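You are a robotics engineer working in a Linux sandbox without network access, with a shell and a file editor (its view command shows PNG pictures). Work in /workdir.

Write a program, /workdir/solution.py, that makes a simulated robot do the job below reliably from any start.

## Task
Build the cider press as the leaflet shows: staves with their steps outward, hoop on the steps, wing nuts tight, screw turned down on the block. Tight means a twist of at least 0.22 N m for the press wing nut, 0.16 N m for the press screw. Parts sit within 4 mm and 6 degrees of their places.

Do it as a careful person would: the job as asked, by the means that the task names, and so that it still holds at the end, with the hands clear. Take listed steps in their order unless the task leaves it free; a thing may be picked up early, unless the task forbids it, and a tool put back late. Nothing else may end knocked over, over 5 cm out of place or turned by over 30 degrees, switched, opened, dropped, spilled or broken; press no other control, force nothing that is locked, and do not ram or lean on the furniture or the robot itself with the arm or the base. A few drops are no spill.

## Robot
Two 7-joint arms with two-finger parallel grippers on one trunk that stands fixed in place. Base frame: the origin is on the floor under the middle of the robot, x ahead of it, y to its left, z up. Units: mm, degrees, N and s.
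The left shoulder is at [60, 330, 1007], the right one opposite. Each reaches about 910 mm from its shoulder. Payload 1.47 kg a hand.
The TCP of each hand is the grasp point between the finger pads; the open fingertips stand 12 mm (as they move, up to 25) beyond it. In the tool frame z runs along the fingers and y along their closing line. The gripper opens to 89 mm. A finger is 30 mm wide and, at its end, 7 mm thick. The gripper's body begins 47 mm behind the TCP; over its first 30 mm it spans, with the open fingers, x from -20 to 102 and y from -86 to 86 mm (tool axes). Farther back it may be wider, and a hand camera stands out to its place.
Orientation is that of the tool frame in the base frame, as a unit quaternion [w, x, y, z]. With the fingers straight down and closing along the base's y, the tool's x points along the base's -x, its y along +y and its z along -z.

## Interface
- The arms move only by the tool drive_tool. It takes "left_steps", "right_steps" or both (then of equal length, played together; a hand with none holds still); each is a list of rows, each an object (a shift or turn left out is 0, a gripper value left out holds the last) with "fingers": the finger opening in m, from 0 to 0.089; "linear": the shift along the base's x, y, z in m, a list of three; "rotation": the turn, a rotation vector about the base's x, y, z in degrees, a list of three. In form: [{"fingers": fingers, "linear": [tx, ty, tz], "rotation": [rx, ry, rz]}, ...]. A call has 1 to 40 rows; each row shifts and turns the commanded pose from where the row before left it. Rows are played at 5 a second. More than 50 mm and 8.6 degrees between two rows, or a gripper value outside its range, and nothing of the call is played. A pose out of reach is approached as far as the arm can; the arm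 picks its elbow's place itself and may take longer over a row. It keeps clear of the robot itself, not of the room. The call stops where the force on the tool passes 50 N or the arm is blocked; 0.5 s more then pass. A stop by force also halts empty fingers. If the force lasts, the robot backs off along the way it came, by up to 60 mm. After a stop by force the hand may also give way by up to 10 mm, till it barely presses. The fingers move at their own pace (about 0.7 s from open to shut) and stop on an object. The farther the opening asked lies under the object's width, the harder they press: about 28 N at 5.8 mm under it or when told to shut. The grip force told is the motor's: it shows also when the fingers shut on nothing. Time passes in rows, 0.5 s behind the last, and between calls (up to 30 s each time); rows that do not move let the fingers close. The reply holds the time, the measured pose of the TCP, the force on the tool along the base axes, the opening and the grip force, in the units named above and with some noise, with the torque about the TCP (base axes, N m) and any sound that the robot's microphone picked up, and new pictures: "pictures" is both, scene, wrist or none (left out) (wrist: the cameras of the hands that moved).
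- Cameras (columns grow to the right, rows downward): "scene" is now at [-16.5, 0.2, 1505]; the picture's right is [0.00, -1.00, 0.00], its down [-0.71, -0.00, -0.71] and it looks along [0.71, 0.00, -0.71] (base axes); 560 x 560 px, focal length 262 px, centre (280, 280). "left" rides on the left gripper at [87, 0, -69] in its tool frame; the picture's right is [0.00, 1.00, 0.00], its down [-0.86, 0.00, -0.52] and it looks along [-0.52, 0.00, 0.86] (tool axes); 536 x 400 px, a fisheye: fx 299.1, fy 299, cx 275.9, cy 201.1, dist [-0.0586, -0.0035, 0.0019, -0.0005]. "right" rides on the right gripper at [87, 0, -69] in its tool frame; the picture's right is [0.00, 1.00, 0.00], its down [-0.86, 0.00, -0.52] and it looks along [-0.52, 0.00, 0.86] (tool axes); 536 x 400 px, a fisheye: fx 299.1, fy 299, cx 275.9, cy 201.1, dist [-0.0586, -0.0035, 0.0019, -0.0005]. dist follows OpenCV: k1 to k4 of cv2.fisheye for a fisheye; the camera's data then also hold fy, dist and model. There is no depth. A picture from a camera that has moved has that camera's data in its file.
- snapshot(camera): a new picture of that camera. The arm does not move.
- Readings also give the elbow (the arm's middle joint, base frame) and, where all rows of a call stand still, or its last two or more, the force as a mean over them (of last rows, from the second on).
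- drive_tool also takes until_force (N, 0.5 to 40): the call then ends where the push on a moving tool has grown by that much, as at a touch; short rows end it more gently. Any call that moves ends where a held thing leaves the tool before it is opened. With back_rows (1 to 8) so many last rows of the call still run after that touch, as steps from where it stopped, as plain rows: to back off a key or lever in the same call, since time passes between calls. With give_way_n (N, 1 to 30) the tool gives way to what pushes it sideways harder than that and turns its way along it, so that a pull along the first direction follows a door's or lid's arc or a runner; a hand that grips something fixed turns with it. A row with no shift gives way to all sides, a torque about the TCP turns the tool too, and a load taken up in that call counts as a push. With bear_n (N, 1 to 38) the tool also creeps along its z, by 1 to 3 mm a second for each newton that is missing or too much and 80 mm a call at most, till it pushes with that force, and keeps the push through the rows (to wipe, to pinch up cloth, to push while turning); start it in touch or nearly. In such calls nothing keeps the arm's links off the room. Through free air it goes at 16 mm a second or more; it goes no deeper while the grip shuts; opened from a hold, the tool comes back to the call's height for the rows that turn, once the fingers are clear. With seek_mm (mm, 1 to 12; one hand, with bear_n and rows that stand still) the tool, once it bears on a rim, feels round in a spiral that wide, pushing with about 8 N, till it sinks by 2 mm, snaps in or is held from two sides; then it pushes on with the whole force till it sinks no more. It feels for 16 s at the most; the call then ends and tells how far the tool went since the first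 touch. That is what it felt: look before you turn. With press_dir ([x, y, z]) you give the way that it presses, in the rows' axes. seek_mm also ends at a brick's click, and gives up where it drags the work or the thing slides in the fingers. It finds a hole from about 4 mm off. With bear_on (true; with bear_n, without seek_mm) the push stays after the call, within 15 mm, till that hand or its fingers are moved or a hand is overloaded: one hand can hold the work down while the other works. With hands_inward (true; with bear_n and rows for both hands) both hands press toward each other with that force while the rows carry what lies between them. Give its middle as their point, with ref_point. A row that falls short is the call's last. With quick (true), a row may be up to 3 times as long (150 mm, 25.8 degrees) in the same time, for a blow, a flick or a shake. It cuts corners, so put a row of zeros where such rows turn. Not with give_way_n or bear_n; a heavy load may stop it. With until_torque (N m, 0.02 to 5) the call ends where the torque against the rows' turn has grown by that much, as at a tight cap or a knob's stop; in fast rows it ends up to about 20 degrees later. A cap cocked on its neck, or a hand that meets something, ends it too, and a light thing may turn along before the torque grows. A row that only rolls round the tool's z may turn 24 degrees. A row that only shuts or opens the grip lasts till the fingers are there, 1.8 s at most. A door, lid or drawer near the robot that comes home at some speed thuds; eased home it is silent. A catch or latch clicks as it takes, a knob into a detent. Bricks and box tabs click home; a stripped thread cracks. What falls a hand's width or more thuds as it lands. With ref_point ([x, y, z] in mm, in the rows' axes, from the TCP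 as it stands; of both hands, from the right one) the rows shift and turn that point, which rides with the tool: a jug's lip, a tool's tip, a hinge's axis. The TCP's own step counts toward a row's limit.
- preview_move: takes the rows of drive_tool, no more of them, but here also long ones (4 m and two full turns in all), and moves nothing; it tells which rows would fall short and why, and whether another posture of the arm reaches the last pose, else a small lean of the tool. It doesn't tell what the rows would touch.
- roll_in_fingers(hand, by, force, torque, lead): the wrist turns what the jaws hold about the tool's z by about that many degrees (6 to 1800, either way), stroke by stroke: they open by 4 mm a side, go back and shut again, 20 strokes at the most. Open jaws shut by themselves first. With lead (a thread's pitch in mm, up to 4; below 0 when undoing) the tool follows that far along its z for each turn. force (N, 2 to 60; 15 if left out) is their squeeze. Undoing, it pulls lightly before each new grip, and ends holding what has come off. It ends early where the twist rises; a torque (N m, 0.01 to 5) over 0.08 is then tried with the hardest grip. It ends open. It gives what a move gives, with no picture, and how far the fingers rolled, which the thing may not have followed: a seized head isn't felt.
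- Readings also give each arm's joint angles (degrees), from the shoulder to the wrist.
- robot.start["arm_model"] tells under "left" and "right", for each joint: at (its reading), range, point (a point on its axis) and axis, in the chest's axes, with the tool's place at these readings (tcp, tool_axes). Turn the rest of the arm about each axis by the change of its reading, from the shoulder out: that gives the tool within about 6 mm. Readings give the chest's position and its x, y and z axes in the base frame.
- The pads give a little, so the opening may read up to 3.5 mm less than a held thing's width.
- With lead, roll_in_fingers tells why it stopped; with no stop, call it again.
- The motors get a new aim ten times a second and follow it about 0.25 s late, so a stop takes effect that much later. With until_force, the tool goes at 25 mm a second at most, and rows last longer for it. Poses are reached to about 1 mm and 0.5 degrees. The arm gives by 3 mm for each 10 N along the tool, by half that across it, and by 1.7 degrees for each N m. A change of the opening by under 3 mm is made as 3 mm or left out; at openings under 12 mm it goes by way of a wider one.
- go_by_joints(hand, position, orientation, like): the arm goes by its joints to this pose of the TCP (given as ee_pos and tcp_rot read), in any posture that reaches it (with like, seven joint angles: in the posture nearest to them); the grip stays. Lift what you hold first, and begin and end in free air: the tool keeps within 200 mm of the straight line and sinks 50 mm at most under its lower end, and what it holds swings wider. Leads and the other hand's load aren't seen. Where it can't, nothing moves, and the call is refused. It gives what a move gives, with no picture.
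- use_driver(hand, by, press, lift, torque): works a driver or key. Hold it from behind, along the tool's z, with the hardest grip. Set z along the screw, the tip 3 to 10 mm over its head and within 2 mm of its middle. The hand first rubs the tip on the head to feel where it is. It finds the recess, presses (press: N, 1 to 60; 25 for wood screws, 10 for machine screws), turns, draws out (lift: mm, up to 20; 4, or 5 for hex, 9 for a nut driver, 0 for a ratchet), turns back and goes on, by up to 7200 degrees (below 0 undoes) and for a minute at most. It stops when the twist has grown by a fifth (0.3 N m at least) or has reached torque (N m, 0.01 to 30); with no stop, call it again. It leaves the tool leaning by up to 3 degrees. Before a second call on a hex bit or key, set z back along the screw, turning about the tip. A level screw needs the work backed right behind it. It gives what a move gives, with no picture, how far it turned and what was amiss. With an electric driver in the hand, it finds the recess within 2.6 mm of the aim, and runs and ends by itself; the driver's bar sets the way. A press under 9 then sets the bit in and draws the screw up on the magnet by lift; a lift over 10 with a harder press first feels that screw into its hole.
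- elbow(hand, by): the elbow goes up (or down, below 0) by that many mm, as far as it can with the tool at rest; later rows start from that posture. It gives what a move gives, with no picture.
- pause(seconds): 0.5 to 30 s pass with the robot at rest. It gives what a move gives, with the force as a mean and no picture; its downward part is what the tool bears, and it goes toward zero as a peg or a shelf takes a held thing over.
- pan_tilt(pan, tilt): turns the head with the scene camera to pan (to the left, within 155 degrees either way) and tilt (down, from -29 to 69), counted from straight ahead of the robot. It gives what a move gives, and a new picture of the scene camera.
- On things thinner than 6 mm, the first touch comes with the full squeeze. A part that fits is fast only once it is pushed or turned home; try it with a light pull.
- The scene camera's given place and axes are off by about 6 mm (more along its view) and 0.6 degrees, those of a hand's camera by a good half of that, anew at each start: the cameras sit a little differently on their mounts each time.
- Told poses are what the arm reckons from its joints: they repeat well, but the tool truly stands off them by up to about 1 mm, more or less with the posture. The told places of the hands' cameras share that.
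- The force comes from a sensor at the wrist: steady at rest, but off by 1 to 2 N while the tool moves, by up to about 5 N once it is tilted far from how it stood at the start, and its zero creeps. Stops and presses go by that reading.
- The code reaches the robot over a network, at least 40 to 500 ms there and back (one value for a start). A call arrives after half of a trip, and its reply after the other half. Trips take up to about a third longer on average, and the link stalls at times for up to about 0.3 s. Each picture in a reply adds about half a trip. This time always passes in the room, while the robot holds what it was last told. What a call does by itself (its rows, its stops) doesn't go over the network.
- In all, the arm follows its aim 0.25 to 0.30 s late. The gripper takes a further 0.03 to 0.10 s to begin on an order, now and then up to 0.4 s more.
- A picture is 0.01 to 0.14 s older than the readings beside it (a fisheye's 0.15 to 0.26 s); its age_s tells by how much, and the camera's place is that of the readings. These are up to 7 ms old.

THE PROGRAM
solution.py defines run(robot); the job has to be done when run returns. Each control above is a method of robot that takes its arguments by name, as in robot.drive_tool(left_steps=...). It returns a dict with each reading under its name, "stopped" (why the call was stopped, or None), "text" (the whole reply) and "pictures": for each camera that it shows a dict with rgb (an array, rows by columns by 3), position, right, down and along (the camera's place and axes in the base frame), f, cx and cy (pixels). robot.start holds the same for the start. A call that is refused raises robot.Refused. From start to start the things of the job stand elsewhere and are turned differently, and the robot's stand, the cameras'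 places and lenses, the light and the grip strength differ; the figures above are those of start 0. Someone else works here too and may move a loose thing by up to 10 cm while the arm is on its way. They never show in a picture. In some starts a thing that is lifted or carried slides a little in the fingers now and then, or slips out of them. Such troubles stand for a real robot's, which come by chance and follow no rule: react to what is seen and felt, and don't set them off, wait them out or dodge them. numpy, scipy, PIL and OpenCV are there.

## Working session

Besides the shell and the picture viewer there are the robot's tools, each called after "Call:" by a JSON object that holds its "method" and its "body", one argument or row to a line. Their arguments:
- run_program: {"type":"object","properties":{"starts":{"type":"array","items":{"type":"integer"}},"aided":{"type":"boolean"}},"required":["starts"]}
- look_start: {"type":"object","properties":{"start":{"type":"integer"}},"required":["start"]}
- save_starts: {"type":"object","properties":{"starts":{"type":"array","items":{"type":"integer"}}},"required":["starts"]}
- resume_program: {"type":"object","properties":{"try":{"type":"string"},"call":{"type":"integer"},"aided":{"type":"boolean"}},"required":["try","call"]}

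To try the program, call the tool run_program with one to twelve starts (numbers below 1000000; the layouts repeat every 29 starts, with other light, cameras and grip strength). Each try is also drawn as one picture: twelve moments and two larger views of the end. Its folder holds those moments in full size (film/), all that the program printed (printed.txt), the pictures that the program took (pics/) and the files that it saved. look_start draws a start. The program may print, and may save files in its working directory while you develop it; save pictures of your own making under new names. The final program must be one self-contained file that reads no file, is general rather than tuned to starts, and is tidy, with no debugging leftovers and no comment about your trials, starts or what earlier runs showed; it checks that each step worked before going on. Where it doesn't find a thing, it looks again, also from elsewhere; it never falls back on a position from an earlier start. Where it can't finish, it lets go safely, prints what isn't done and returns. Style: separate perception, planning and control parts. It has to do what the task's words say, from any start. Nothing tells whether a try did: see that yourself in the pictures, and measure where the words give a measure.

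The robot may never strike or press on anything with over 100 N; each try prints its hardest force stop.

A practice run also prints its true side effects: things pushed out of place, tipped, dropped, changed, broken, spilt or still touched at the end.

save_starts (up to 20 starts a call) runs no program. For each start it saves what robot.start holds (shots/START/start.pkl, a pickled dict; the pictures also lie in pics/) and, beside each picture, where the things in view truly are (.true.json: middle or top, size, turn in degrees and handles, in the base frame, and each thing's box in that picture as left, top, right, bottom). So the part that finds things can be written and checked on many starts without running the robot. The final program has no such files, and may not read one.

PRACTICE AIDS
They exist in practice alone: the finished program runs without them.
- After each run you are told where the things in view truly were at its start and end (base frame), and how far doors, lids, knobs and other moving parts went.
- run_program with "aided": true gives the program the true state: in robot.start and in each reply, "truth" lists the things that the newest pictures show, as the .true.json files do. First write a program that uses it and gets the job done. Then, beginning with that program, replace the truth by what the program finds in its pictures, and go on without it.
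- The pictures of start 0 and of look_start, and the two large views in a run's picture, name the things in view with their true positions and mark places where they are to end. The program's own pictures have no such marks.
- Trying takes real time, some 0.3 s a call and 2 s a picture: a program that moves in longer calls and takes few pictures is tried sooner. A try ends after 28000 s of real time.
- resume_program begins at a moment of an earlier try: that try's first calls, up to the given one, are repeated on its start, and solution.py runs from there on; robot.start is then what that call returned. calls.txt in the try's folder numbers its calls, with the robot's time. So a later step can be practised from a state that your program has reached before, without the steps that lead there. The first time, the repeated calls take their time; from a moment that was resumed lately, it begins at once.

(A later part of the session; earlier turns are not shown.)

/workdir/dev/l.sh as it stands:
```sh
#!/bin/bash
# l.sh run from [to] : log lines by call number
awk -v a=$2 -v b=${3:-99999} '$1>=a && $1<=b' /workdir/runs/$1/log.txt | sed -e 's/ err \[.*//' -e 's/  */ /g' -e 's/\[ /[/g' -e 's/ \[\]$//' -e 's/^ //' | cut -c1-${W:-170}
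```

```bash
cd /workdir; cat src/g_planning.py
```

```text
# ======================================================================================
# Planning: reach and routes
# ======================================================================================

SHOULDERS = {'left': np.array([60.0, 330.0, 1007.0]), 'right': np.array([60.0, -330.0, 1007.0])}
FULL_STRETCH = 641.0        # from the shoulder to the wrist
WRIST = (247.0, 76.0)       # so far the wrist joint lies behind the TCP, and off the tool's axis
FULL_OPENING = 89.0
FREE_AREA = ((535, 780), (-520, 521))       # where things may be set down for a new grip
WELL_IN = 600.0             # from this x on, a thing that falls is likely to stay on the table
CAMERA_PLACE, CAMERA_AXIS = np.array([87.0, 0.0, -69.0]), np.array([-0.517, 0.0, 0.856])


def aimed(direction, tilt):
    """A tool that points down, tilted toward a direction, with its camera on that side."""
    return spin(z=direction) @ spin(y=-tilt) @ spin(x=180)


def view_of(target, distance, direction, tilt):
    """The tool's pose from which its camera looks at a point."""
    turn = aimed(direction, tilt)
    return moved(turn, target - carry(turn, distance * CAMERA_AXIS + CAMERA_PLACE))


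def stretch(side, pose):
    """Distance from the shoulder to the wrist joint, which stands off the tool's axis."""
    line = pose[:3, 3] - WRIST[0] * pose[:3, 2] - SHOULDERS[side]
    along = line @ pose[:3, 2]
    return np.hypot(along, np.linalg.norm(line - along * pose[:3, 2]) - WRIST[1])


def arm_room(bench, side, tool, skip):
    """How far the wrist and the end of the forearm stay from the table and the things."""
    line = SHOULDERS[side] - tool[:3, 3] + WRIST[0] * tool[:3, 2]
    axis = np.cross(tool[:3, 2], line)
    axis /= np.linalg.norm(axis)
    wrist = SHOULDERS[side] - line + WRIST[1] * np.cross(axis, tool[:3, 2])
    points = np.array([wrist + k * axis for k in (-70, -35, 0, 35, 70)] + [wrist + k * line / np.linalg.norm(line) for k in (50, 100, 150)])
    return bench.apart(points, skip, min(100, points[:, 2].min() - bench.height)) - 48


def bearing(side, point):
    line = point[:2] - SHOULDERS[side][:2]
    return np.degrees(np.arctan2(line[1], line[0]))


def state_of(side, pose, twist=0.0):
    """A tool pose as x, y, z, the hand's direction and two numbers for its lean.

    The direction lies within half a turn of the arm's own plus the twist, so a straight line
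    between two states never takes the last joint past its end.
    """
    tilt = tilt_of(pose[:3, 2])
    ahead = bearing(side, pose[:3, 3]) + twist
    return np.r_[pose[:3, 3], ahead + wrap(heading(spin(*-tilt) @ pose) - ahead), tilt[:2]]


def pose_of(state):
    return shift(*state[:3]) @ spin(*state[4:]) @ aimed(state[3], 0)


def strain(side, pose):
    """What it costs an arm to hold a pose: 0 for an easy one, infinite out of reach.

    A hand that lies nearly level should point away from the shoulder, which keeps the arm off the table.
    """
    reach = stretch(side, pose)
    if not 250 < reach < FULL_STRETCH or pose[2, 2] > 0.1:
        return np.inf
    state = state_of(side, pose)
    ahead = bearing(side, state)
    astray = wrap(np.degrees(np.arctan2(pose[1, 2], pose[0, 2])) - ahead) * max(0, pose[2, 2] + 0.5)
    return (max(0, reach - 600) / 20) ** 2 + (max(0, abs(state[3] - ahead) - 150) / 25) ** 2 + (astray / 15) ** 2


def lowest_tip(tool, opening):
    """The height of the lowest corner of the fingertips."""
    return tool[2, 3] + fingertip(opening) * tool[2, 2] - 15 * abs(tool[2, 0]) - opening / 2 * abs(tool[2, 1])


def withdrawn(tool, distance):
    """The tool drawn up and off what lies between its open fingers."""
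    way = UP - tool[2, 1] * tool[:3, 1]
    return moved(tool, distance * way / np.linalg.norm(way))


def travel(a, b):
    """About the longest way that a point of the hand goes between two states."""
    return np.linalg.norm(b[:3] - a[:3]) + 2.0 * abs(b[3] - a[3]) + 3.5 * np.linalg.norm(b[4:] - a[4:])


def waypoints(states):
    """Poses along straight lines between states, close enough to leave no doubt about the way round."""
    return [pose_of(a + (b - a) * share) for a, b in zip(states, states[1:])
            for share in np.linspace(0, 1, int(travel(a, b) / 250) + 2)[1:]]


def close_views(bench, point, distance, count=5):
    """(side, pose) views of a point from directions that lie far apart and that little is in the way of."""
    hand, options = whole_hand(round(FULL_OPENING)), []
    targets = point + 20 * np.array([UP, *(toward(angle) for angle in range(0, 360, 60))])
    for side, turn, tilt, farther in itertools.product(SHOULDERS, range(-120, 121, 30), (0, 15, 31, 48, 62), (0, 70, 150)):
        pose = view_of(point, distance + farther, bearing(side, point) + turn, tilt)
        if abs(bearing(side, point)) < 48 and strain(side, pose) < 1.5 and min(bench.room(hand, pose), arm_room(bench, side, pose, ())) > 25:
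            eye = carry(pose, CAMERA_PLACE)
            rays = (targets - eye) / np.linalg.norm(targets - eye, axis=1, keepdims=True)
            depth = np.min([shape.hit(carry(inverse(at), eye), rays @ at[:3, :3])[0] for shape, at in bench.blockers()], axis=0)
            options.append((np.mean(depth > distance + farther - 30) ** 2 * (1 - farther / 300), rays[0], side, pose))
    chosen = []
    for _ in range(min(count, len(options))):
        chosen.append(max(options, key=lambda option: option[0] * min(
            [1.0] + [np.linalg.norm(option[1] - other[1]) for other in chosen])))
    return sorted((option[2:] for option in chosen), key=lambda view: (view[0], state_of(*view)[3]))


class Router:
    """Finds a way through free air for a hand and its load.

    The way comes no nearer to the robot than least_x, or than its ends; with a slant, that limit
    lies farther in the higher the hand is.
    """
    MARGIN = 13.0

    def __init__(self, bench, side, body, skip, start, goal, least_x, slant):
        self.bench, self.side, self.body, self.skip = bench, side, body, skip
        self.start, self.goal, self.slant = start, goal, slant
        self.nearest = min(self.depth(start) - 8 * slant, self.depth(goal) - 8 * slant, least_x) - 1
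        self.ends = [(end, self.room(end), stretch(side, pose_of(end))) for end in (self.start, self.goal)]

    def room(self, state):
        pose = pose_of(state)
        return min(self.bench.room(self.body, pose, self.skip), arm_room(self.bench, self.side, pose, self.skip))

    def depth(self, state):
        return state[0] - self.slant * (state[2] - self.bench.height - 100)

    def slack(self, state):
        """Room beyond the margin, which is smaller near an end that has little room itself."""
        farthest = max(FULL_STRETCH - 8, *(end[2] + 1 for end in self.ends))
        if self.depth(state) < self.nearest or stretch(self.side, pose_of(state)) > farthest:
            return -1
        return self.room(state) - min(self.MARGIN, *(room - 1.5 + 0.06 * travel(state, end) for end, room, _ in self.ends))

    def advance(self, a, b):
        """The state farthest toward b that a straight move from a reaches, and whether it is b."""
        length, gone, safe = travel(a, b) + 1e-6, 0.0, a
        while True:
            state = a + (b - a) * gone / length
            slack = self.slack(state)
            if slack < 0 or gone == length:
                return (safe, False) if slack < 0 else (b, True)
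            safe, gone = state, min(length, gone + 4 + 0.8 * slack)

    def extend(self, tree, target):
        """Adds a straight move toward a target to the nearest branch; gives the branch and whether it got there."""
        branch = min(tree, key=lambda way: travel(way[-1], target))
        state, there = self.advance(branch[-1], target)
        if there or travel(branch[-1], state) > 8:
            branch = branch + [state]
            tree.append(branch)
        return branch, there

    def grow(self, dice):
        """Two trees of straight moves grow from the ends, mostly upward, till they meet."""
        trees = [[[self.start]], [[self.goal]]]
        for count in range(700):
            mine, other = trees[count % 2], trees[1 - count % 2]
            scale = dice.choice([15, 40, 100])
            base = mine[dice.integers(len(mine))][-1]
            if dice.random() < 0.3:
                base = base + (other[0][0] - base) * dice.random()
            target = base + scale * (dice.normal(size=6) * [0.8, 0.8, 0.5, 0.1, 0.05, 0.05] + [self.slant - 0.5, 0, 0.7, 0, 0, 0])
            known = len(mine)
            branch = self.extend(mine, target)[0]
            if len(mine) > known:
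                facing, met = self.extend(other, branch[-1])
                if met:
                    return (branch + facing[-2::-1])[::1 - 2 * (count % 2)]
        return None

    def shorten(self, way, dice):
        for _ in range(6 * (len(way) - 2)):
            k = dice.integers(1, len(way) - 1)
            if self.advance(way[k - 1], way[k + 1])[1]:
                del way[k]
                if len(way) == 2:
                    break
            else:
                share = dice.random()
                nearer = way[k] + 0.4 * (share * way[k - 1] + (1 - share) * way[k + 1] - way[k])
                if self.advance(way[k - 1], nearer)[1] and self.advance(nearer, way[k + 1])[1]:
                    way[k] = nearer
        return way

    def way(self, dice):
        """The corners of a free way, as states, or None."""
        if self.advance(self.start, self.goal)[1]:
            return [self.start, self.goal]
        way = self.grow(dice)
        return way and self.shorten(way, dice)

    def poses(self, way):
        """A pose for each row: short rows where there is little room, and a rest at each corner."""
        poses = []
        for a, b in zip(way, way[1:]):
            move, share = b - a, 0.0
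            longest = 1 / max(np.linalg.norm(move[:3]) / 45, (abs(move[3]) + np.linalg.norm(move[4:])) / 8, 1)
            while share < 1:
                room = min(self.room(a + move * min(1, share + ahead)) for ahead in (0, longest))
                share = min(1, share + min(longest, (8 + room) / (travel(a, b) + 1e-6)))
                poses.append(pose_of(a + move * share))
            poses += [poses[-1]] * (1 if self.room(b) > 30 else 2)
        return poses


# ======================================================================================
# Planning: grips and moves
# ======================================================================================

class Grip:
    """A way to hold a part: the tool in the part's frame, the part's width there and the opening to come with."""

    def __init__(self, pose, width, opening, cost=0.0):
        self.pose, self.width, self.opening, self.cost = pose, width, opening, cost


def top_grip(point, direction, tilt, width, opening, cost, bank=0.0):
    """A grip from above, with the middle of the fingertips at a point."""
    tips = shift(*point) @ spin(*bank * toward(direction)) @ aimed(direction, tilt)
    return Grip(tips @ shift(z=-fingertip(width)), width, opening, cost)


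def stave_grips():
    """By the faces or the edges of the tongue; the shallow grips are for gaps between other staves."""
    for tilt in (-40, -35, -30, -25, -20, -15, -10, 0, 10, 13, 15, 17, 20, 25, 30, 35, 40, 45):
        cost = abs(tilt - 18) / 40 + max(0, abs(tilt) - 35) / 10
        sine, cosine, lead = abs(np.sin(np.radians(tilt))), np.cos(np.radians(tilt)), np.sign(tilt)
        for direction, less in itertools.product((-90, 90), (0, 3)):
            point = [-3, 0, STAVE_HEIGHT - min(14, 22.5 - 15 * sine) + less] + 3 * lead * toward(direction)
            yield top_grip(point, direction, tilt, 8, 20, cost + less / 5)
        for direction in (0, 180):
            for depth, more in ((30, 0.7), (13, 2.0)):
                point = [-3, 0, STAVE_HEIGHT - depth + 15 * sine] + (15 * cosine - 2) * lead * toward(direction)
                yield top_grip(point, direction, tilt, 28, 42, cost + more)


def hoop_grips():
    for around, side, tilt in itertools.product(range(0, 360, 10), (-1, 1), range(10, 50, 5)):
        if abs(wrap(around - 90, 180)) > 25:
            direction, sine = around + side * 90, np.sin(np.radians(tilt))
            point = 74.8 * toward(around) + (22 - 14 + 15 * sine) * UP + 16 * sine * toward(direction)
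            yield top_grip(point, direction, tilt, 5, 24, tilt / 30)


def block_grips():
    for direction, tilt in itertools.product(range(0, 360, 15), (25, 30, 35, 40, 50)):
        yield top_grip(6 * toward(direction) + 110 * UP, direction, tilt, 36, 60, tilt / 40)


def beam_grips():
    """The beam's weight hangs best under a grip whose tips are a little past its middle."""
    for direction, tilt in itertools.product((-90, 90), (10, 30, 44, 46, 48, 50, 52, 54, 56)):
        for ahead in (-50, -35, -20, 0, 10, 20, 30, 45, 60):
            point = ahead * toward(direction) + (2 + 15 * np.sin(np.radians(tilt))) * UP
            yield top_grip(point, direction, tilt, 36, 50, ((ahead - tilt / 5) / 15) ** 2)


def collar_grips():
    for direction, tilt in itertools.product(range(0, 360, 15), (10, 15, 20, 25, 35, 45)):
        ahead = 15 * np.cos(np.radians(tilt)) - 7 * np.cos(np.radians(2 * tilt))
        point = ahead * toward(direction) + (1.6 + 15 * np.sin(np.radians(tilt))) * UP
        yield top_grip(point, direction, tilt, 26, 42, (tilt / 15) ** 2)


def nut_grips():
    for direction, tilt in itertools.product((0, 180), (-20, -15, -8, 0, 8, 15, 20, 28)):
        yield top_grip((11 + 15 * abs(np.sin(np.radians(tilt)))) * UP, direction, tilt, 4, 26, abs(tilt - 12) / 10)


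def screw_grips():
    """By the hub, or by one arm of the round bar, on which the hand can also lean sideways."""
    for direction in (0, 180):
        for tilt in (20, 28, 33, 38, 45):
            yield top_grip(6 * toward(direction) + 86 * UP, direction, tilt, 22, 44, tilt / 30)
        for tilt, bank in itertools.product((10, 25), (-50, -40, -30, 30, 40, 50)):
            under = carry(spin(*bank * toward(direction)), -9 * UP)
            yield top_grip(96 * UP - 27 * toward(direction) + under, direction, tilt, 13, 44, 3 + abs(bank) / 30, bank)


def side_grips(height, directions, width, cost=0.0):
    """Grips from all round, for a part that has fallen: the jaws close across its axis at a height."""
    for direction, around in itertools.product(directions, range(0, 360, 15)):
        frame = shift(z=height) @ spin(z=direction) @ spin(y=around)
        for aside, depth in itertools.product((-9, 0, 9), (1.5, 3.5, 5.5, 7.5, 12)):
            yield Grip(frame @ shift(aside, 0, depth - fingertip(width)), width, width + 14, cost + 8 / depth + abs(aside) / 9)


class Kind:
    """How the parts of one shape are handled.

    girths: where it can be taken from the side, as arguments of side_grips; entry: how far over
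    its seat a part first meets what guides it; drop: from how far over the seat it may be let go;
    pitch: spacing of the tries at a hole that it missed; turns: the turns about its seat's z that will do;
    play: by how many degrees it may swing sideways as the jaws shut.
    """

    def __init__(self, name, shape, grips, girths, entry, pitch, drop=0, turns=range(0, 360, 15), play=0.4):
        self.name, self.shape, self.grips, self.girths = name, shape, list(grips), girths
        self.entry, self.pitch, self.drop, self.turns, self.play = entry, pitch, drop, turns, play

    def all_grips(self):
        return self.grips + [grip for girth in self.girths for grip in side_grips(*girth)]


ALL_ROUND = range(0, 360, 15)
KINDS = {kind.shape: kind for kind in (
    Kind('stave', STAVE, stave_grips(),
         [(z, (0, 180), 28, abs(z - 75) / 30) for z in (20, 45, 62, 80, 104)]
         + [(z, (-90, 90), 14, abs(z - 75) / 30) for z in (20, 45, 62, 80)],
         entry=TRAY - SLOT_FLOOR, pitch=1.5, drop=14, turns=[0]),
    Kind('hoop', HOOP, hoop_grips(), [], entry=STAVE_HEIGHT - STEP_HEIGHT, pitch=1.5, drop=18, turns=[0, 180], play=2.5),
    Kind('block', BLOCK, block_grips(), [(z, ALL_ROUND, 36, z / 40) for z in (70, 100)], entry=100, pitch=4),
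    Kind('crossbeam', BEAM, beam_grips(), [(13, (-90, 90), 36, 2)],
         entry=POST_TOP - SHOULDER, pitch=1.2, drop=16, turns=[0, 180]),
    Kind('collar', COLLAR, collar_grips(), [(4, ALL_ROUND, 26)], entry=26, pitch=1.0),
    Kind('wing nut', NUT, nut_grips(), [(14, (-90, 90), 37, 1), (5, (0, 180), 18)],
         entry=9, pitch=0.8),
    Kind('screw', SCREW, screw_grips(), [(z, ALL_ROUND, 12) for z in (55, 68)], entry=31.5, pitch=1.0))}

HOVER = 18.0        # a part waits so far over its entry while the camera checks it
APPROACH = 45.0     # the open hand waits so far over its grip


class Seat:
    """A place for a part; its entry is 0 on the bare table."""

    def __init__(self, pose, entry=0.0, holder=None):
        self.pose, self.entry, self.holder = pose, entry, holder


class Move:
    """One arm takes a thing with a grip and brings it to a seat, letting go `drop` over it."""

    def __init__(self, side, thing, grip, seat, drop=0.0):
        self.side, self.thing, self.grip, self.seat, self.drop = side, thing, grip, seat, drop
        self.kind = KINDS[thing.shape]


class Push:
    """One arm pushes a thing along with its shut fingertips, from one pose of the tool to another."""

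    def __init__(self, side, thing, start, end):
        self.side, self.thing, self.start, self.end = side, thing, start, end
        self.kind = KINDS[thing.shape]


def tightness(room):
    return np.inf if room < 0.8 else 4 / room


def cheapest(choices, true_cost, count):
    """The best few of (least cost, choice) pairs; true costs are worked out only where they can matter."""
    good = []
    for least, choice in sorted(choices, key=lambda pair: pair[0]):
        if least == np.inf or (len(good) == count and least + 1.2 >= good[-1][0]):
            break
        cost = true_cost(choice)
        if cost < np.inf:
            good = sorted(good + [(cost, choice)], key=lambda pair: pair[0])[:count]
    return good


class Mover:
    """Weighs the ways to move things of one kind, as the bench stands now.

    A rough cost is a lower bound that leaves out what the hand might touch.
    """

    def __init__(self, bench, kind):
        self.bench, self.kind = bench, kind
        for name in ('holds', 'taking', 'setting', 'reaching'):
            setattr(self, name, functools.lru_cache(maxsize=None)(getattr(self, name)))

    def room(self, opening, tool, thing):
        return self.bench.fine_room(whole_hand(round(opening)), tool, [thing])

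    def elbow_room(self, side, thing, *tools):
        """The cost of bringing the arm near things."""
        return max(tightness(arm_room(self.bench, side, tool, [thing]) / 4) for tool in tools)

    def rank(self, thing):
        """The cost of taking a thing out of a rack before those that it has to pass, and near the table's edge."""
        def way(other):
            return np.linalg.norm(other.middle - self.bench.press.middle)

        mates = self.bench.group(thing)[1:]
        return max(0, WELL_IN + 100 - thing.middle[0]) / 40 + sum(way(mate) < way(thing) for mate in mates) * 0.8 if mates else 0

    def holds(self, thing, from_all_round):
        """The ways for an arm to reach a thing, as (rough cost, side, grip)."""
        holds, rank = [], self.rank(thing)
        for grip in self.kind.all_grips if from_all_round else self.kind.grips:
            tool = thing.pose @ grip.pose
            if tool[2, 2] < -0.3 and abs(tool[2, 1]) < 0.8 and lowest_tip(tool, grip.width) > self.bench.height + 0.8:
                holds += [(rank + grip.cost + 3 * thing.mishaps[side, grip] + strain(side, tool)
                           + strain(side, moved(tool, APPROACH * UP)), side, grip) for side in SHOULDERS]
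        return [hold for hold in holds if hold[0] < np.inf]

    def taking(self, thing, grip):
        """The cost of the tight spots round the hand as it takes a thing."""
        tool, cost = thing.pose @ grip.pose, 0.0
        for opening, rise in ((grip.opening, 0), (grip.width, 0), (grip.opening, APPROACH / 2), (grip.opening, APPROACH)):
            if cost < np.inf:
                cost += tightness(self.room(opening, withdrawn(tool, rise), thing)) / 2
        own = whole_hand(grip.opening).gap(carry(inverse(grip.pose), thing.shape.skin(3.0)), 2) if cost < np.inf else 0
        return cost if own > 1 else np.inf

    def reaching(self, side, grip, seat):
        """The rough cost of bringing a grip to a seat."""
        tool = seat.pose @ grip.pose
        if abs(tool[2, 1]) > 0.8:
            return np.inf
        return sum(strain(side, moved(tool, rise * UP)) for rise in (min(self.kind.drop, seat.entry), seat.entry + HOVER))

    def setting(self, thing, grip, seat):
        """The cost of the tight spots round the hand at a seat, and the drop that makes it least."""
        tool, top, opening = seat.pose @ grip.pose, seat.entry + HOVER, grip.width + 5
        drops = np.arange(0, min(self.kind.drop, seat.entry) + 1, 1.0)
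        cost, best = np.inf, 0.0
        for drop in drops if self.room(opening, moved(tool, drops[-1] * UP), thing) > 0 else ():
            if drop / 5 < cost:
                cost, best = min((cost, best), (tightness(self.room(opening, moved(tool, drop * UP), thing)) + drop / 5, drop))
        for rise in ((top + best) / 2, top):
            if cost < np.inf:
                cost += tightness(self.room(opening, moved(tool, rise * UP), thing)) / 2
        return cost, best

    def direct(self, things, seats, from_all_round=False, count=4):
        """The cheapest few moves that bring one of the things to one of the seats, with their costs."""
        def true_cost(choice):
            rough, side, thing, grip, seat = choice
            cost = rough + self.elbow_room(side, thing, thing.pose @ grip.pose, seat.pose @ grip.pose)
            cost = cost if cost == np.inf else cost + self.taking(thing, grip)
            return cost if cost == np.inf else cost + self.setting(thing, grip, seat)[0]

        choices = [(cost + self.reaching(side, grip, seat), side, thing, grip, seat)
                   for thing in things for cost, side, grip in self.holds(thing, from_all_round) for seat in seats]
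        return [(cost, Move(side, thing, grip, seat, self.setting(thing, grip, seat)[1]))
                for cost, (_, side, thing, grip, seat) in cheapest([(c[0], c) for c in choices], true_cost, count)]

    def spots(self, thing, rest=np.eye(4)):
        """Free places where a thing can stay as in `rest`, with their costs; near and safe ones come first."""
        if thing.shape is SCREW and lean(rest) < 45:
            for stand in self.bench.loose(STAND):
                yield from ((0, Seat(stand.pose @ IN_STAND[0][1] @ spin(z=turn), 33, stand)) for turn in ALL_ROUND)
            return
        places = [(np.hypot(x - thing.middle[0], y - thing.middle[1]) / 150 + max(0, WELL_IN - x) / 40, x, y)
                  for x in np.arange(*FREE_AREA[0], 35) for y in np.arange(*FREE_AREA[1], 40)]
        period = max(thing.shape.period, 90) if lean(rest) < 1 else 360
        for (cost, x, y), turn in itertools.product(sorted(places), range(0, period, 30)):
            pose = shift(x, y, self.bench.height) @ spin(z=turn) @ rest
            points = carry(pose, thing.shape.skin())
            if points[:, 0].min() > FREE_AREA[0][0] - 35 and self.bench.apart(points, [thing], 26) > 25:
                yield cost, Seat(pose)

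    def onward(self, thing, spot, seats):
        """The cost of the best move from a spot to one of the seats."""
        def true_cost(choice):
            rough, side, grip, seat = choice
            cost = rough + self.elbow_room(side, thing, spot.pose @ grip.pose, seat.pose @ grip.pose)
            cost = cost if cost == np.inf else cost + self.setting(thing, grip, seat)[0]
            return cost if cost == np.inf else cost + self.taking(there, grip)

        there = Thing(thing.shape, spot.pose)
        choices = [(cost + self.reaching(side, grip, seat), side, grip, seat)
                   for cost, side, grip in self.holds(there, False) for seat in seats]
        return min([cost for cost, _ in cheapest([(c[0], c) for c in choices], true_cost, 1)], default=np.inf)

    def detours(self, things, seats, from_all_round=False, count=4):
        """Moves to a free spot, from which the thing can be brought to a seat with another grip."""
        moves = []
        for thing in things:
            enough = len(moves) + 4 * count
            takeable = any(self.taking(thing, grip) < np.inf for _, _, grip in self.holds(thing, from_all_round))
            for cost, spot in self.spots(thing) if takeable else ():
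                for first, move in self.direct([thing], [spot], from_all_round, 1):
                    then = self.onward(thing, spot, seats) if seats else 0
                    moves += [(cost + first + then, move)] if then < np.inf else []
                if len(moves) >= enough:
                    break
        return sorted(moves, key=lambda pair: pair[0])[:count]

    def nearer(self, things, count=4):
        """Moves that leave a thing lying as it does, but where there is more room to take it."""
        dice, moves = np.random.default_rng(sum(sum(thing.mishaps.values()) for thing in things)), []
        for thing in things:
            rest = thing.shape.rest(thing.pose)
            for cost, spot in itertools.islice(self.spots(thing, rest), 200):
                if np.linalg.norm(spot.pose[:2, 3] - thing.pose[:2, 3]) > 60 and dice.random() < 0.2:
                    crowding = tightness(self.bench.apart(carry(spot.pose, thing.shape.skin()), [thing], 60) / 30)
                    moves += [(cost + crowding + first, move) for first, move in self.direct([thing], [spot], True, 1)]
        return sorted(moves, key=lambda pair: pair[0])[:count]

    def shoves(self, thing):
        """Level shifts of a thing that nothing is in the way of; the cheap ones end near the robot, in the open."""
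        skin, bench = carry(thing.pose, thing.shape.skin(4.0)), self.bench
        least = min(bench.apart(skin, [thing], 1), 1) - 2
        for angle, length in itertools.product(range(0, 360, 15), (35, 70)):
            by = length * toward(angle)
            x, y = (thing.middle + by)[:2]
            if (min(thing.middle[0], FREE_AREA[0][0] + 30) < x < max(thing.middle[0], FREE_AREA[0][1])
                    and abs(y) < max(abs(thing.middle[1]), FREE_AREA[1][1])
                    and all(bench.apart(skin + share * by, [thing], 1) > least for share in np.linspace(0.2, 1, 5))):
                yield max(0, x - 700) / 25 + max(0, WELL_IN - x) / 40 + (40 - bench.apart(skin + by, [thing], 40)) / 10, by

    def pushes(self, thing, count=4):
        """Pushes for a thing that cannot be taken where it lies."""
        def true_cost(choice):
            rough, push = choice
            rooms = [self.bench.fine_room(whole_hand(0), withdrawn(push.start, rise)) for rise in (0, APPROACH / 2, APPROACH)]
            rooms += [self.room(0, blend(push.start, push.end, share), thing) for share in (0.25, 0.5, 0.75, 1)]
            return rough + tightness(min(rooms)) + self.elbow_room(push.side, thing, push.start, push.end)

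        skin, choices = carry(thing.pose, thing.shape.skin(3.0)), []
        floor = max(skin[:, 2].min(), self.bench.height) + 2.5
        dice = np.random.default_rng(sum(thing.mishaps.values()))
        for (cost, by), aside in itertools.product(list(self.shoves(thing)), (0, -0.6, 0.6)):
            ahead, across = by / np.linalg.norm(by), np.cross(UP, by) / np.linalg.norm(by)
            line = (skin - thing.middle) @ across
            lane = skin[np.abs(line - aside * line.max()) < 8]
            touch = lane[(lane @ ahead).argmin()] * (1, 1, 0) if len(lane) else None
            for side, turn, tilt in itertools.product(SHOULDERS, range(-90, 91, 30), (0, 25, 45, 56)) if len(lane) else ():
                tool = aimed(bearing(side, touch) + turn, tilt)
                corner = carry(tool, [-15 * (tilt > 0), 0, fingertip(0)])
                end = moved(tool, touch + floor * UP - corner + by - 5 * ahead)
                for back in (10, 25):
                    start = moved(end, -by - back * ahead)
                    rough = (cost + 2 * abs(aside) + tilt / 60 + dice.random() + strain(side, start)
                             + strain(side, withdrawn(start, APPROACH)) + strain(side, end))
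                    choices.append((rough, (rough, Push(side, thing, start, end))))
        return [(cost, push) for cost, (_, push) in cheapest(choices, true_cost, count)]

    def plans(self, things, seats):
        """Moves that bring one of the things to a seat or nearer to it, the plainest first."""
        for from_all_round in (False, True):
            for plan in (self.direct, self.detours):
                yield from (move for _, move in plan(things, seats, from_all_round))
        yield from (move for _, move in self.nearer(things))
        yield from (push for thing in things if not thing.holder for _, push in self.pushes(thing))

    def put_downs(self, side, thing, grip):
        """Moves that put a thing that is in the hand down on a free spot, upright if that can be done."""
        for rest in (np.eye(4), thing.shape.rest(thing.pose)):
            choices = [(cost + self.reaching(side, grip, spot), spot) for cost, spot in itertools.islice(self.spots(thing, rest), 400)]
            for _, (_, spot) in cheapest([(c[0], c) for c in choices], lambda c: c[0] + self.setting(thing, grip, c[1])[0]
                                         + self.elbow_room(side, thing, c[1].pose @ grip.pose), 6):
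                yield Move(side, thing, grip, spot)
```

```bash
cd /workdir; W=190 dev/l.sh 028_start11 701 712 | grep -v "see STAVE 1 d .* s0.[0-5]"; echo; W=190 dev/l.sh 028_start11 797 837 | grep -v "see STAVE 1 d .* s0.[0-5]" | cut -c1-150 | tail -32; echo;  W=190 dev/l.sh 028_start11 947 976 | cut -c1-150
```

```text
702 1452 pin_down STAVE None 12s
702 1452 reviewed; lost ['STAVE']
702 1452 == step 4 STAVE real 1673
703 1452 can_make -> True
703 1452 take stave right [653.6 -231.4 814.9] lean1 to [709.5 70.2 760.3] e20 h83>30 tilt35>35 w8 drop0 st517/553 real 1678
707 1471 see STAVE 1 d [-1. -1.7 0.1 0.1 -0. -2.1] s0.76 a1.00 n79
709 1474 > r [655.1 -244.5 880.5] F [0.1, -0.6, -1.5] M [0.2, 0.0, 0.02] w 19.6
711 1476 !! take Missed('the fingers missed the stave')
711 1476 !! TROUBLE Missed('the fingers missed the stave')
711 1476 == review real 1684
712 1479 > r [656.7 -244.9 925.7] F [0.1, -0.2, -1.2] M [0.12, 0.01, 0.01] w 20.0

797 1650 pin_down STAVE None 9s
797 1650 reviewed; lost ['STAVE']
797 1650 == step 4 STAVE real 1834
798 1650 can_make -> True
798 1650 take stave right [654.3 -232.3 815. ] lean1 to [709.5 70.2 760.3] e20 h82>30 tilt30>30 w8 drop0 st519/572 real 1838
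802 1666 see STAVE 1 d [-1.2 -1.8 0.2 0. -0.1 -0.7] s0.61 a1.00 n84
804 1671 > r [656. -243.5 882.8] F [-0.1, -0.8, -0.7] M [0.16, -0.02, 0.01] w 19.6
806 1674 > r [655. -243.3 902.8] F [-0.2, -0.6, -1.4] M [0.15, -0.04, 0.01] w 8.0
809 1677 see STAVE 1 d [2.9 1.4 0.2 -0.6 0.7 -0.4] s0.76 a0.72 n50
809 1677 check_load -> held [0.7 0. -0.5] est-true [-2.8 -2.9 -4.4] tilt 0.9/0
809 1677 take -> w 8.0 q [-58. 70. 87. 94. -46. 66. -52.]
810 1677 carry [651. -223. 785.] [659. -130. 798.] [668. -34. 810.] [684. 92. 827.] [698. 131. 826.] [710. 70. 798.]
814 1690 see STAVE 1 d [2.5 0.8 -0.1 -0.4 0.5 -0.2] s0.65 a0.61 n49
814 1690 check_load -> held [0.7 0. -0.5] est-true [-3.5 -0.9 -5.4] tilt 0.2/1
814 1690 see PRESS 1 d [-1. 0.8 -0.5 -0. -0. 0. ] s0.95 a0.57 n1042
818 1696 > r [701.7 64.4 902.8] F [-0.9, -0.2, 0.5] M [0.03, -0.16, -0.01] w 8.0 ['stopped in rd): the force on the tool changed by as much as']
818 1696 enter -> True h14.7
819 1698 > r [701.8 64.4 902.8] F [-1.3, -0.1, 0.2] M [0.02, -0.15, -0.01] w 8.0 ['stopped in r): the force on the tool changed by as much as ']
822 1701 > r [702.3 64.5 903. ] F [-1.3, -0.2, 0.3] M [0.0, -0.16, -0.03] w 8.0 ['stopped in r): the force on the tool changed by as much as ']
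825 1704 > r [702.7 64.7 902.8] F [-0.9, -0.3, 0.2] M [-0.01, -0.15, -0.03] w 8.0 ['stopped in r): the force on the tool changed by as much as ']
828 1707 > r [702.1 64.6 902.8] F [-1.1, -0.2, 0.5] M [0.02, -0.14, -0.01] w 8.0 ['stopped in r): the force on the tool changed by as much as ']
831 1710 > r [702.4 64.6 902.8] F [-1.3, -0.6, 0.5] M [0.06, -0.17, 0.0] w 8.0 ['stopped in r): the force on the tool changed by as much as ']
833 1712 lower -> h15.3
835 1715 > r [702.3 63.7 947.8] F [-1.1, -0.7, -0.1] M [0.08, -0.14, 0.0] w 20.0
836 1716 !! set_down Trouble('the stave is not where it was set down')
836 1716 !! TROUBLE Trouble('the stave is not where it was set down')
836 1716 == review real 1883
837 1719 > r [701.7 64.6 993. ] F [-1.4, -0.4, -0.1] M [0.05, -0.19, -0.02] w 20.0

947 1979 can_make -> True
947 1979 take stave left [643.3 113.1 766. ] lean90 to [675. 360. 740.3] e0 h-145>-90 tilt-30>60 w28 drop0 st475/597 real 2123
951 1987 see STAVE 1 d [1.9 2.4 -0.4 -0.1 0.2 0.1] s0.82 a0.93 n216
953 1990 > l [621.1 98.8 782.3] F [0.2, 0.4, -0.4] M [-0.01, 0.0, -0.02] w 42.0
955 1993 > l [620.9 99. 802.2] F [0.1, 0.6, -0.7] M [-0.04, -0.01, -0.04] w 28.1
958 1996 see STAVE 1 d [-1.5 -0.4 -0. 0. -0.4 0.3] s0.61 a0.52 n188
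958 1996 see STAVE 1 d [-1.5 -0.4 -0. 0. -0.4 0.3] s0.61 a0.52 n187
958 1996 see STAVE 1 d [-2.8 -0.1 -9. -0.1 -3.7 0.1] s0.33 a0.52 n202
958 1996 see STAVE 1 d [-1.7 -1. 4.8 -0. -0.8 0.8] s0.35 a0.54 n207
958 1996 see STAVE 1 d [-8.6 0.5 0.4 -0.3 -1.3 -0.1] s0.36 a0.56 n203
958 1996 see STAVE 1 d [-10.2 -0.6 -8.7 0.3 -4.3 0.2] s0.22 a0.51 n216
958 1996 see STAVE 1 d [-1.5 -0.4 -0. 0. -0.4 0.3] s0.61 a0.52 n188
958 1996 see STAVE 1 d [8.4 1.3 3.9 -0.9 7.6 -0.3] s0.38 a0.66 n187
958 1996 check_load -> held [1.3 0.4 0.2] est-true [3.1 3.9 -0.6] tilt 90.1/90
958 1996 take -> w 28.1 q [48. 32. -21. 108. -31. 32. -90.]
959 1996 carry [700. 164. 799.] [722. 237. 813.] [731. 267. 820.] [743. 327. 833.] [710. 348. 788.] [678. 359. 760.]
963 2010 see STAVE 1 d [-1.2 0.1 3.1 -0.2 0.7 0. ] s0.52 a0.75 n185
963 2010 see STAVE 1 d [3.3 -0.2 4.8 -0.1 3.1 0.3] s0.61 a0.81 n184
963 2010 see STAVE 1 d [6.7 -0.1 3.6 -0.1 3.1 0.1] s0.71 a0.84 n177
963 2010 see STAVE 1 d [10.6 -0.2 1.8 -0.3 2.7 -0.1] s0.67 a0.85 n167
963 2010 see STAVE 1 d [2.1 -2.8 9.8 0.6 1.9 0.9] s0.48 a0.85 n144
963 2010 see STAVE 1 d [10.1 0.1 4.9 -0.1 5.5 0.1] s0.56 a0.78 n135
963 2010 see STAVE 1 d [3.2 -0.2 4.8 -0.2 3.1 0.3] s0.60 a0.80 n185
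963 2010 see STAVE 1 d [5.8 0.2 4.5 -0.5 2.8 -0.2] s0.67 a0.84 n167
963 2010 check_load -> held [-0. 0.1 -7.4] est-true [-0.7 0.5 -6.8] tilt 3.5/3
967 2016 > l [675.9 377.6 827.3] F [0.5, 0.6, 2.2] M [0.0, 0.06, -0.07] w 28.1
967 2016 lower -> h-7.5
969 2019 > l [675.5 377.4 872.2] F [0.8, 0.0, -0.4] M [0.04, 0.04, -0.07] w 42.0
970 2020 see STAVE 1 d [0.1 0.9 -1. -0.2 0. -0.2] s0.72 a0.85 n134
970 2020 set_down -> [0.1 0.9 -1. -0.2 0. -0.2]
970 2020 == step 4 STAVE real 2157
971 2020 can_make -> True
971 2020 take stave left [675.1 361.1 799.3] lean0 to [709.5 70.2 760.3] e20 h-0>30 tilt35>35 w8 drop0 st401/556 real 2160
975 2033 see STAVE 1 d [-1.9 0.9 -0. -0. -0. 0.4] s0.19 a0.78 n88
975 2033 see STAVE 1 d [1.8 -8.2 0. 0. -0. -5.2] s0.11 a0.62 n93
975 2033 !! take Missed('the stave is no longer where it was')
975 2033 !! TROUBLE Missed('the stave is no longer where it was')
975 2033 == review real 2169
976 2036 > l [663.6 359.1 954.7] F [0.4, 0.7, -0.5] M [-0.05, 0.0, -0.06] w 19.6
```

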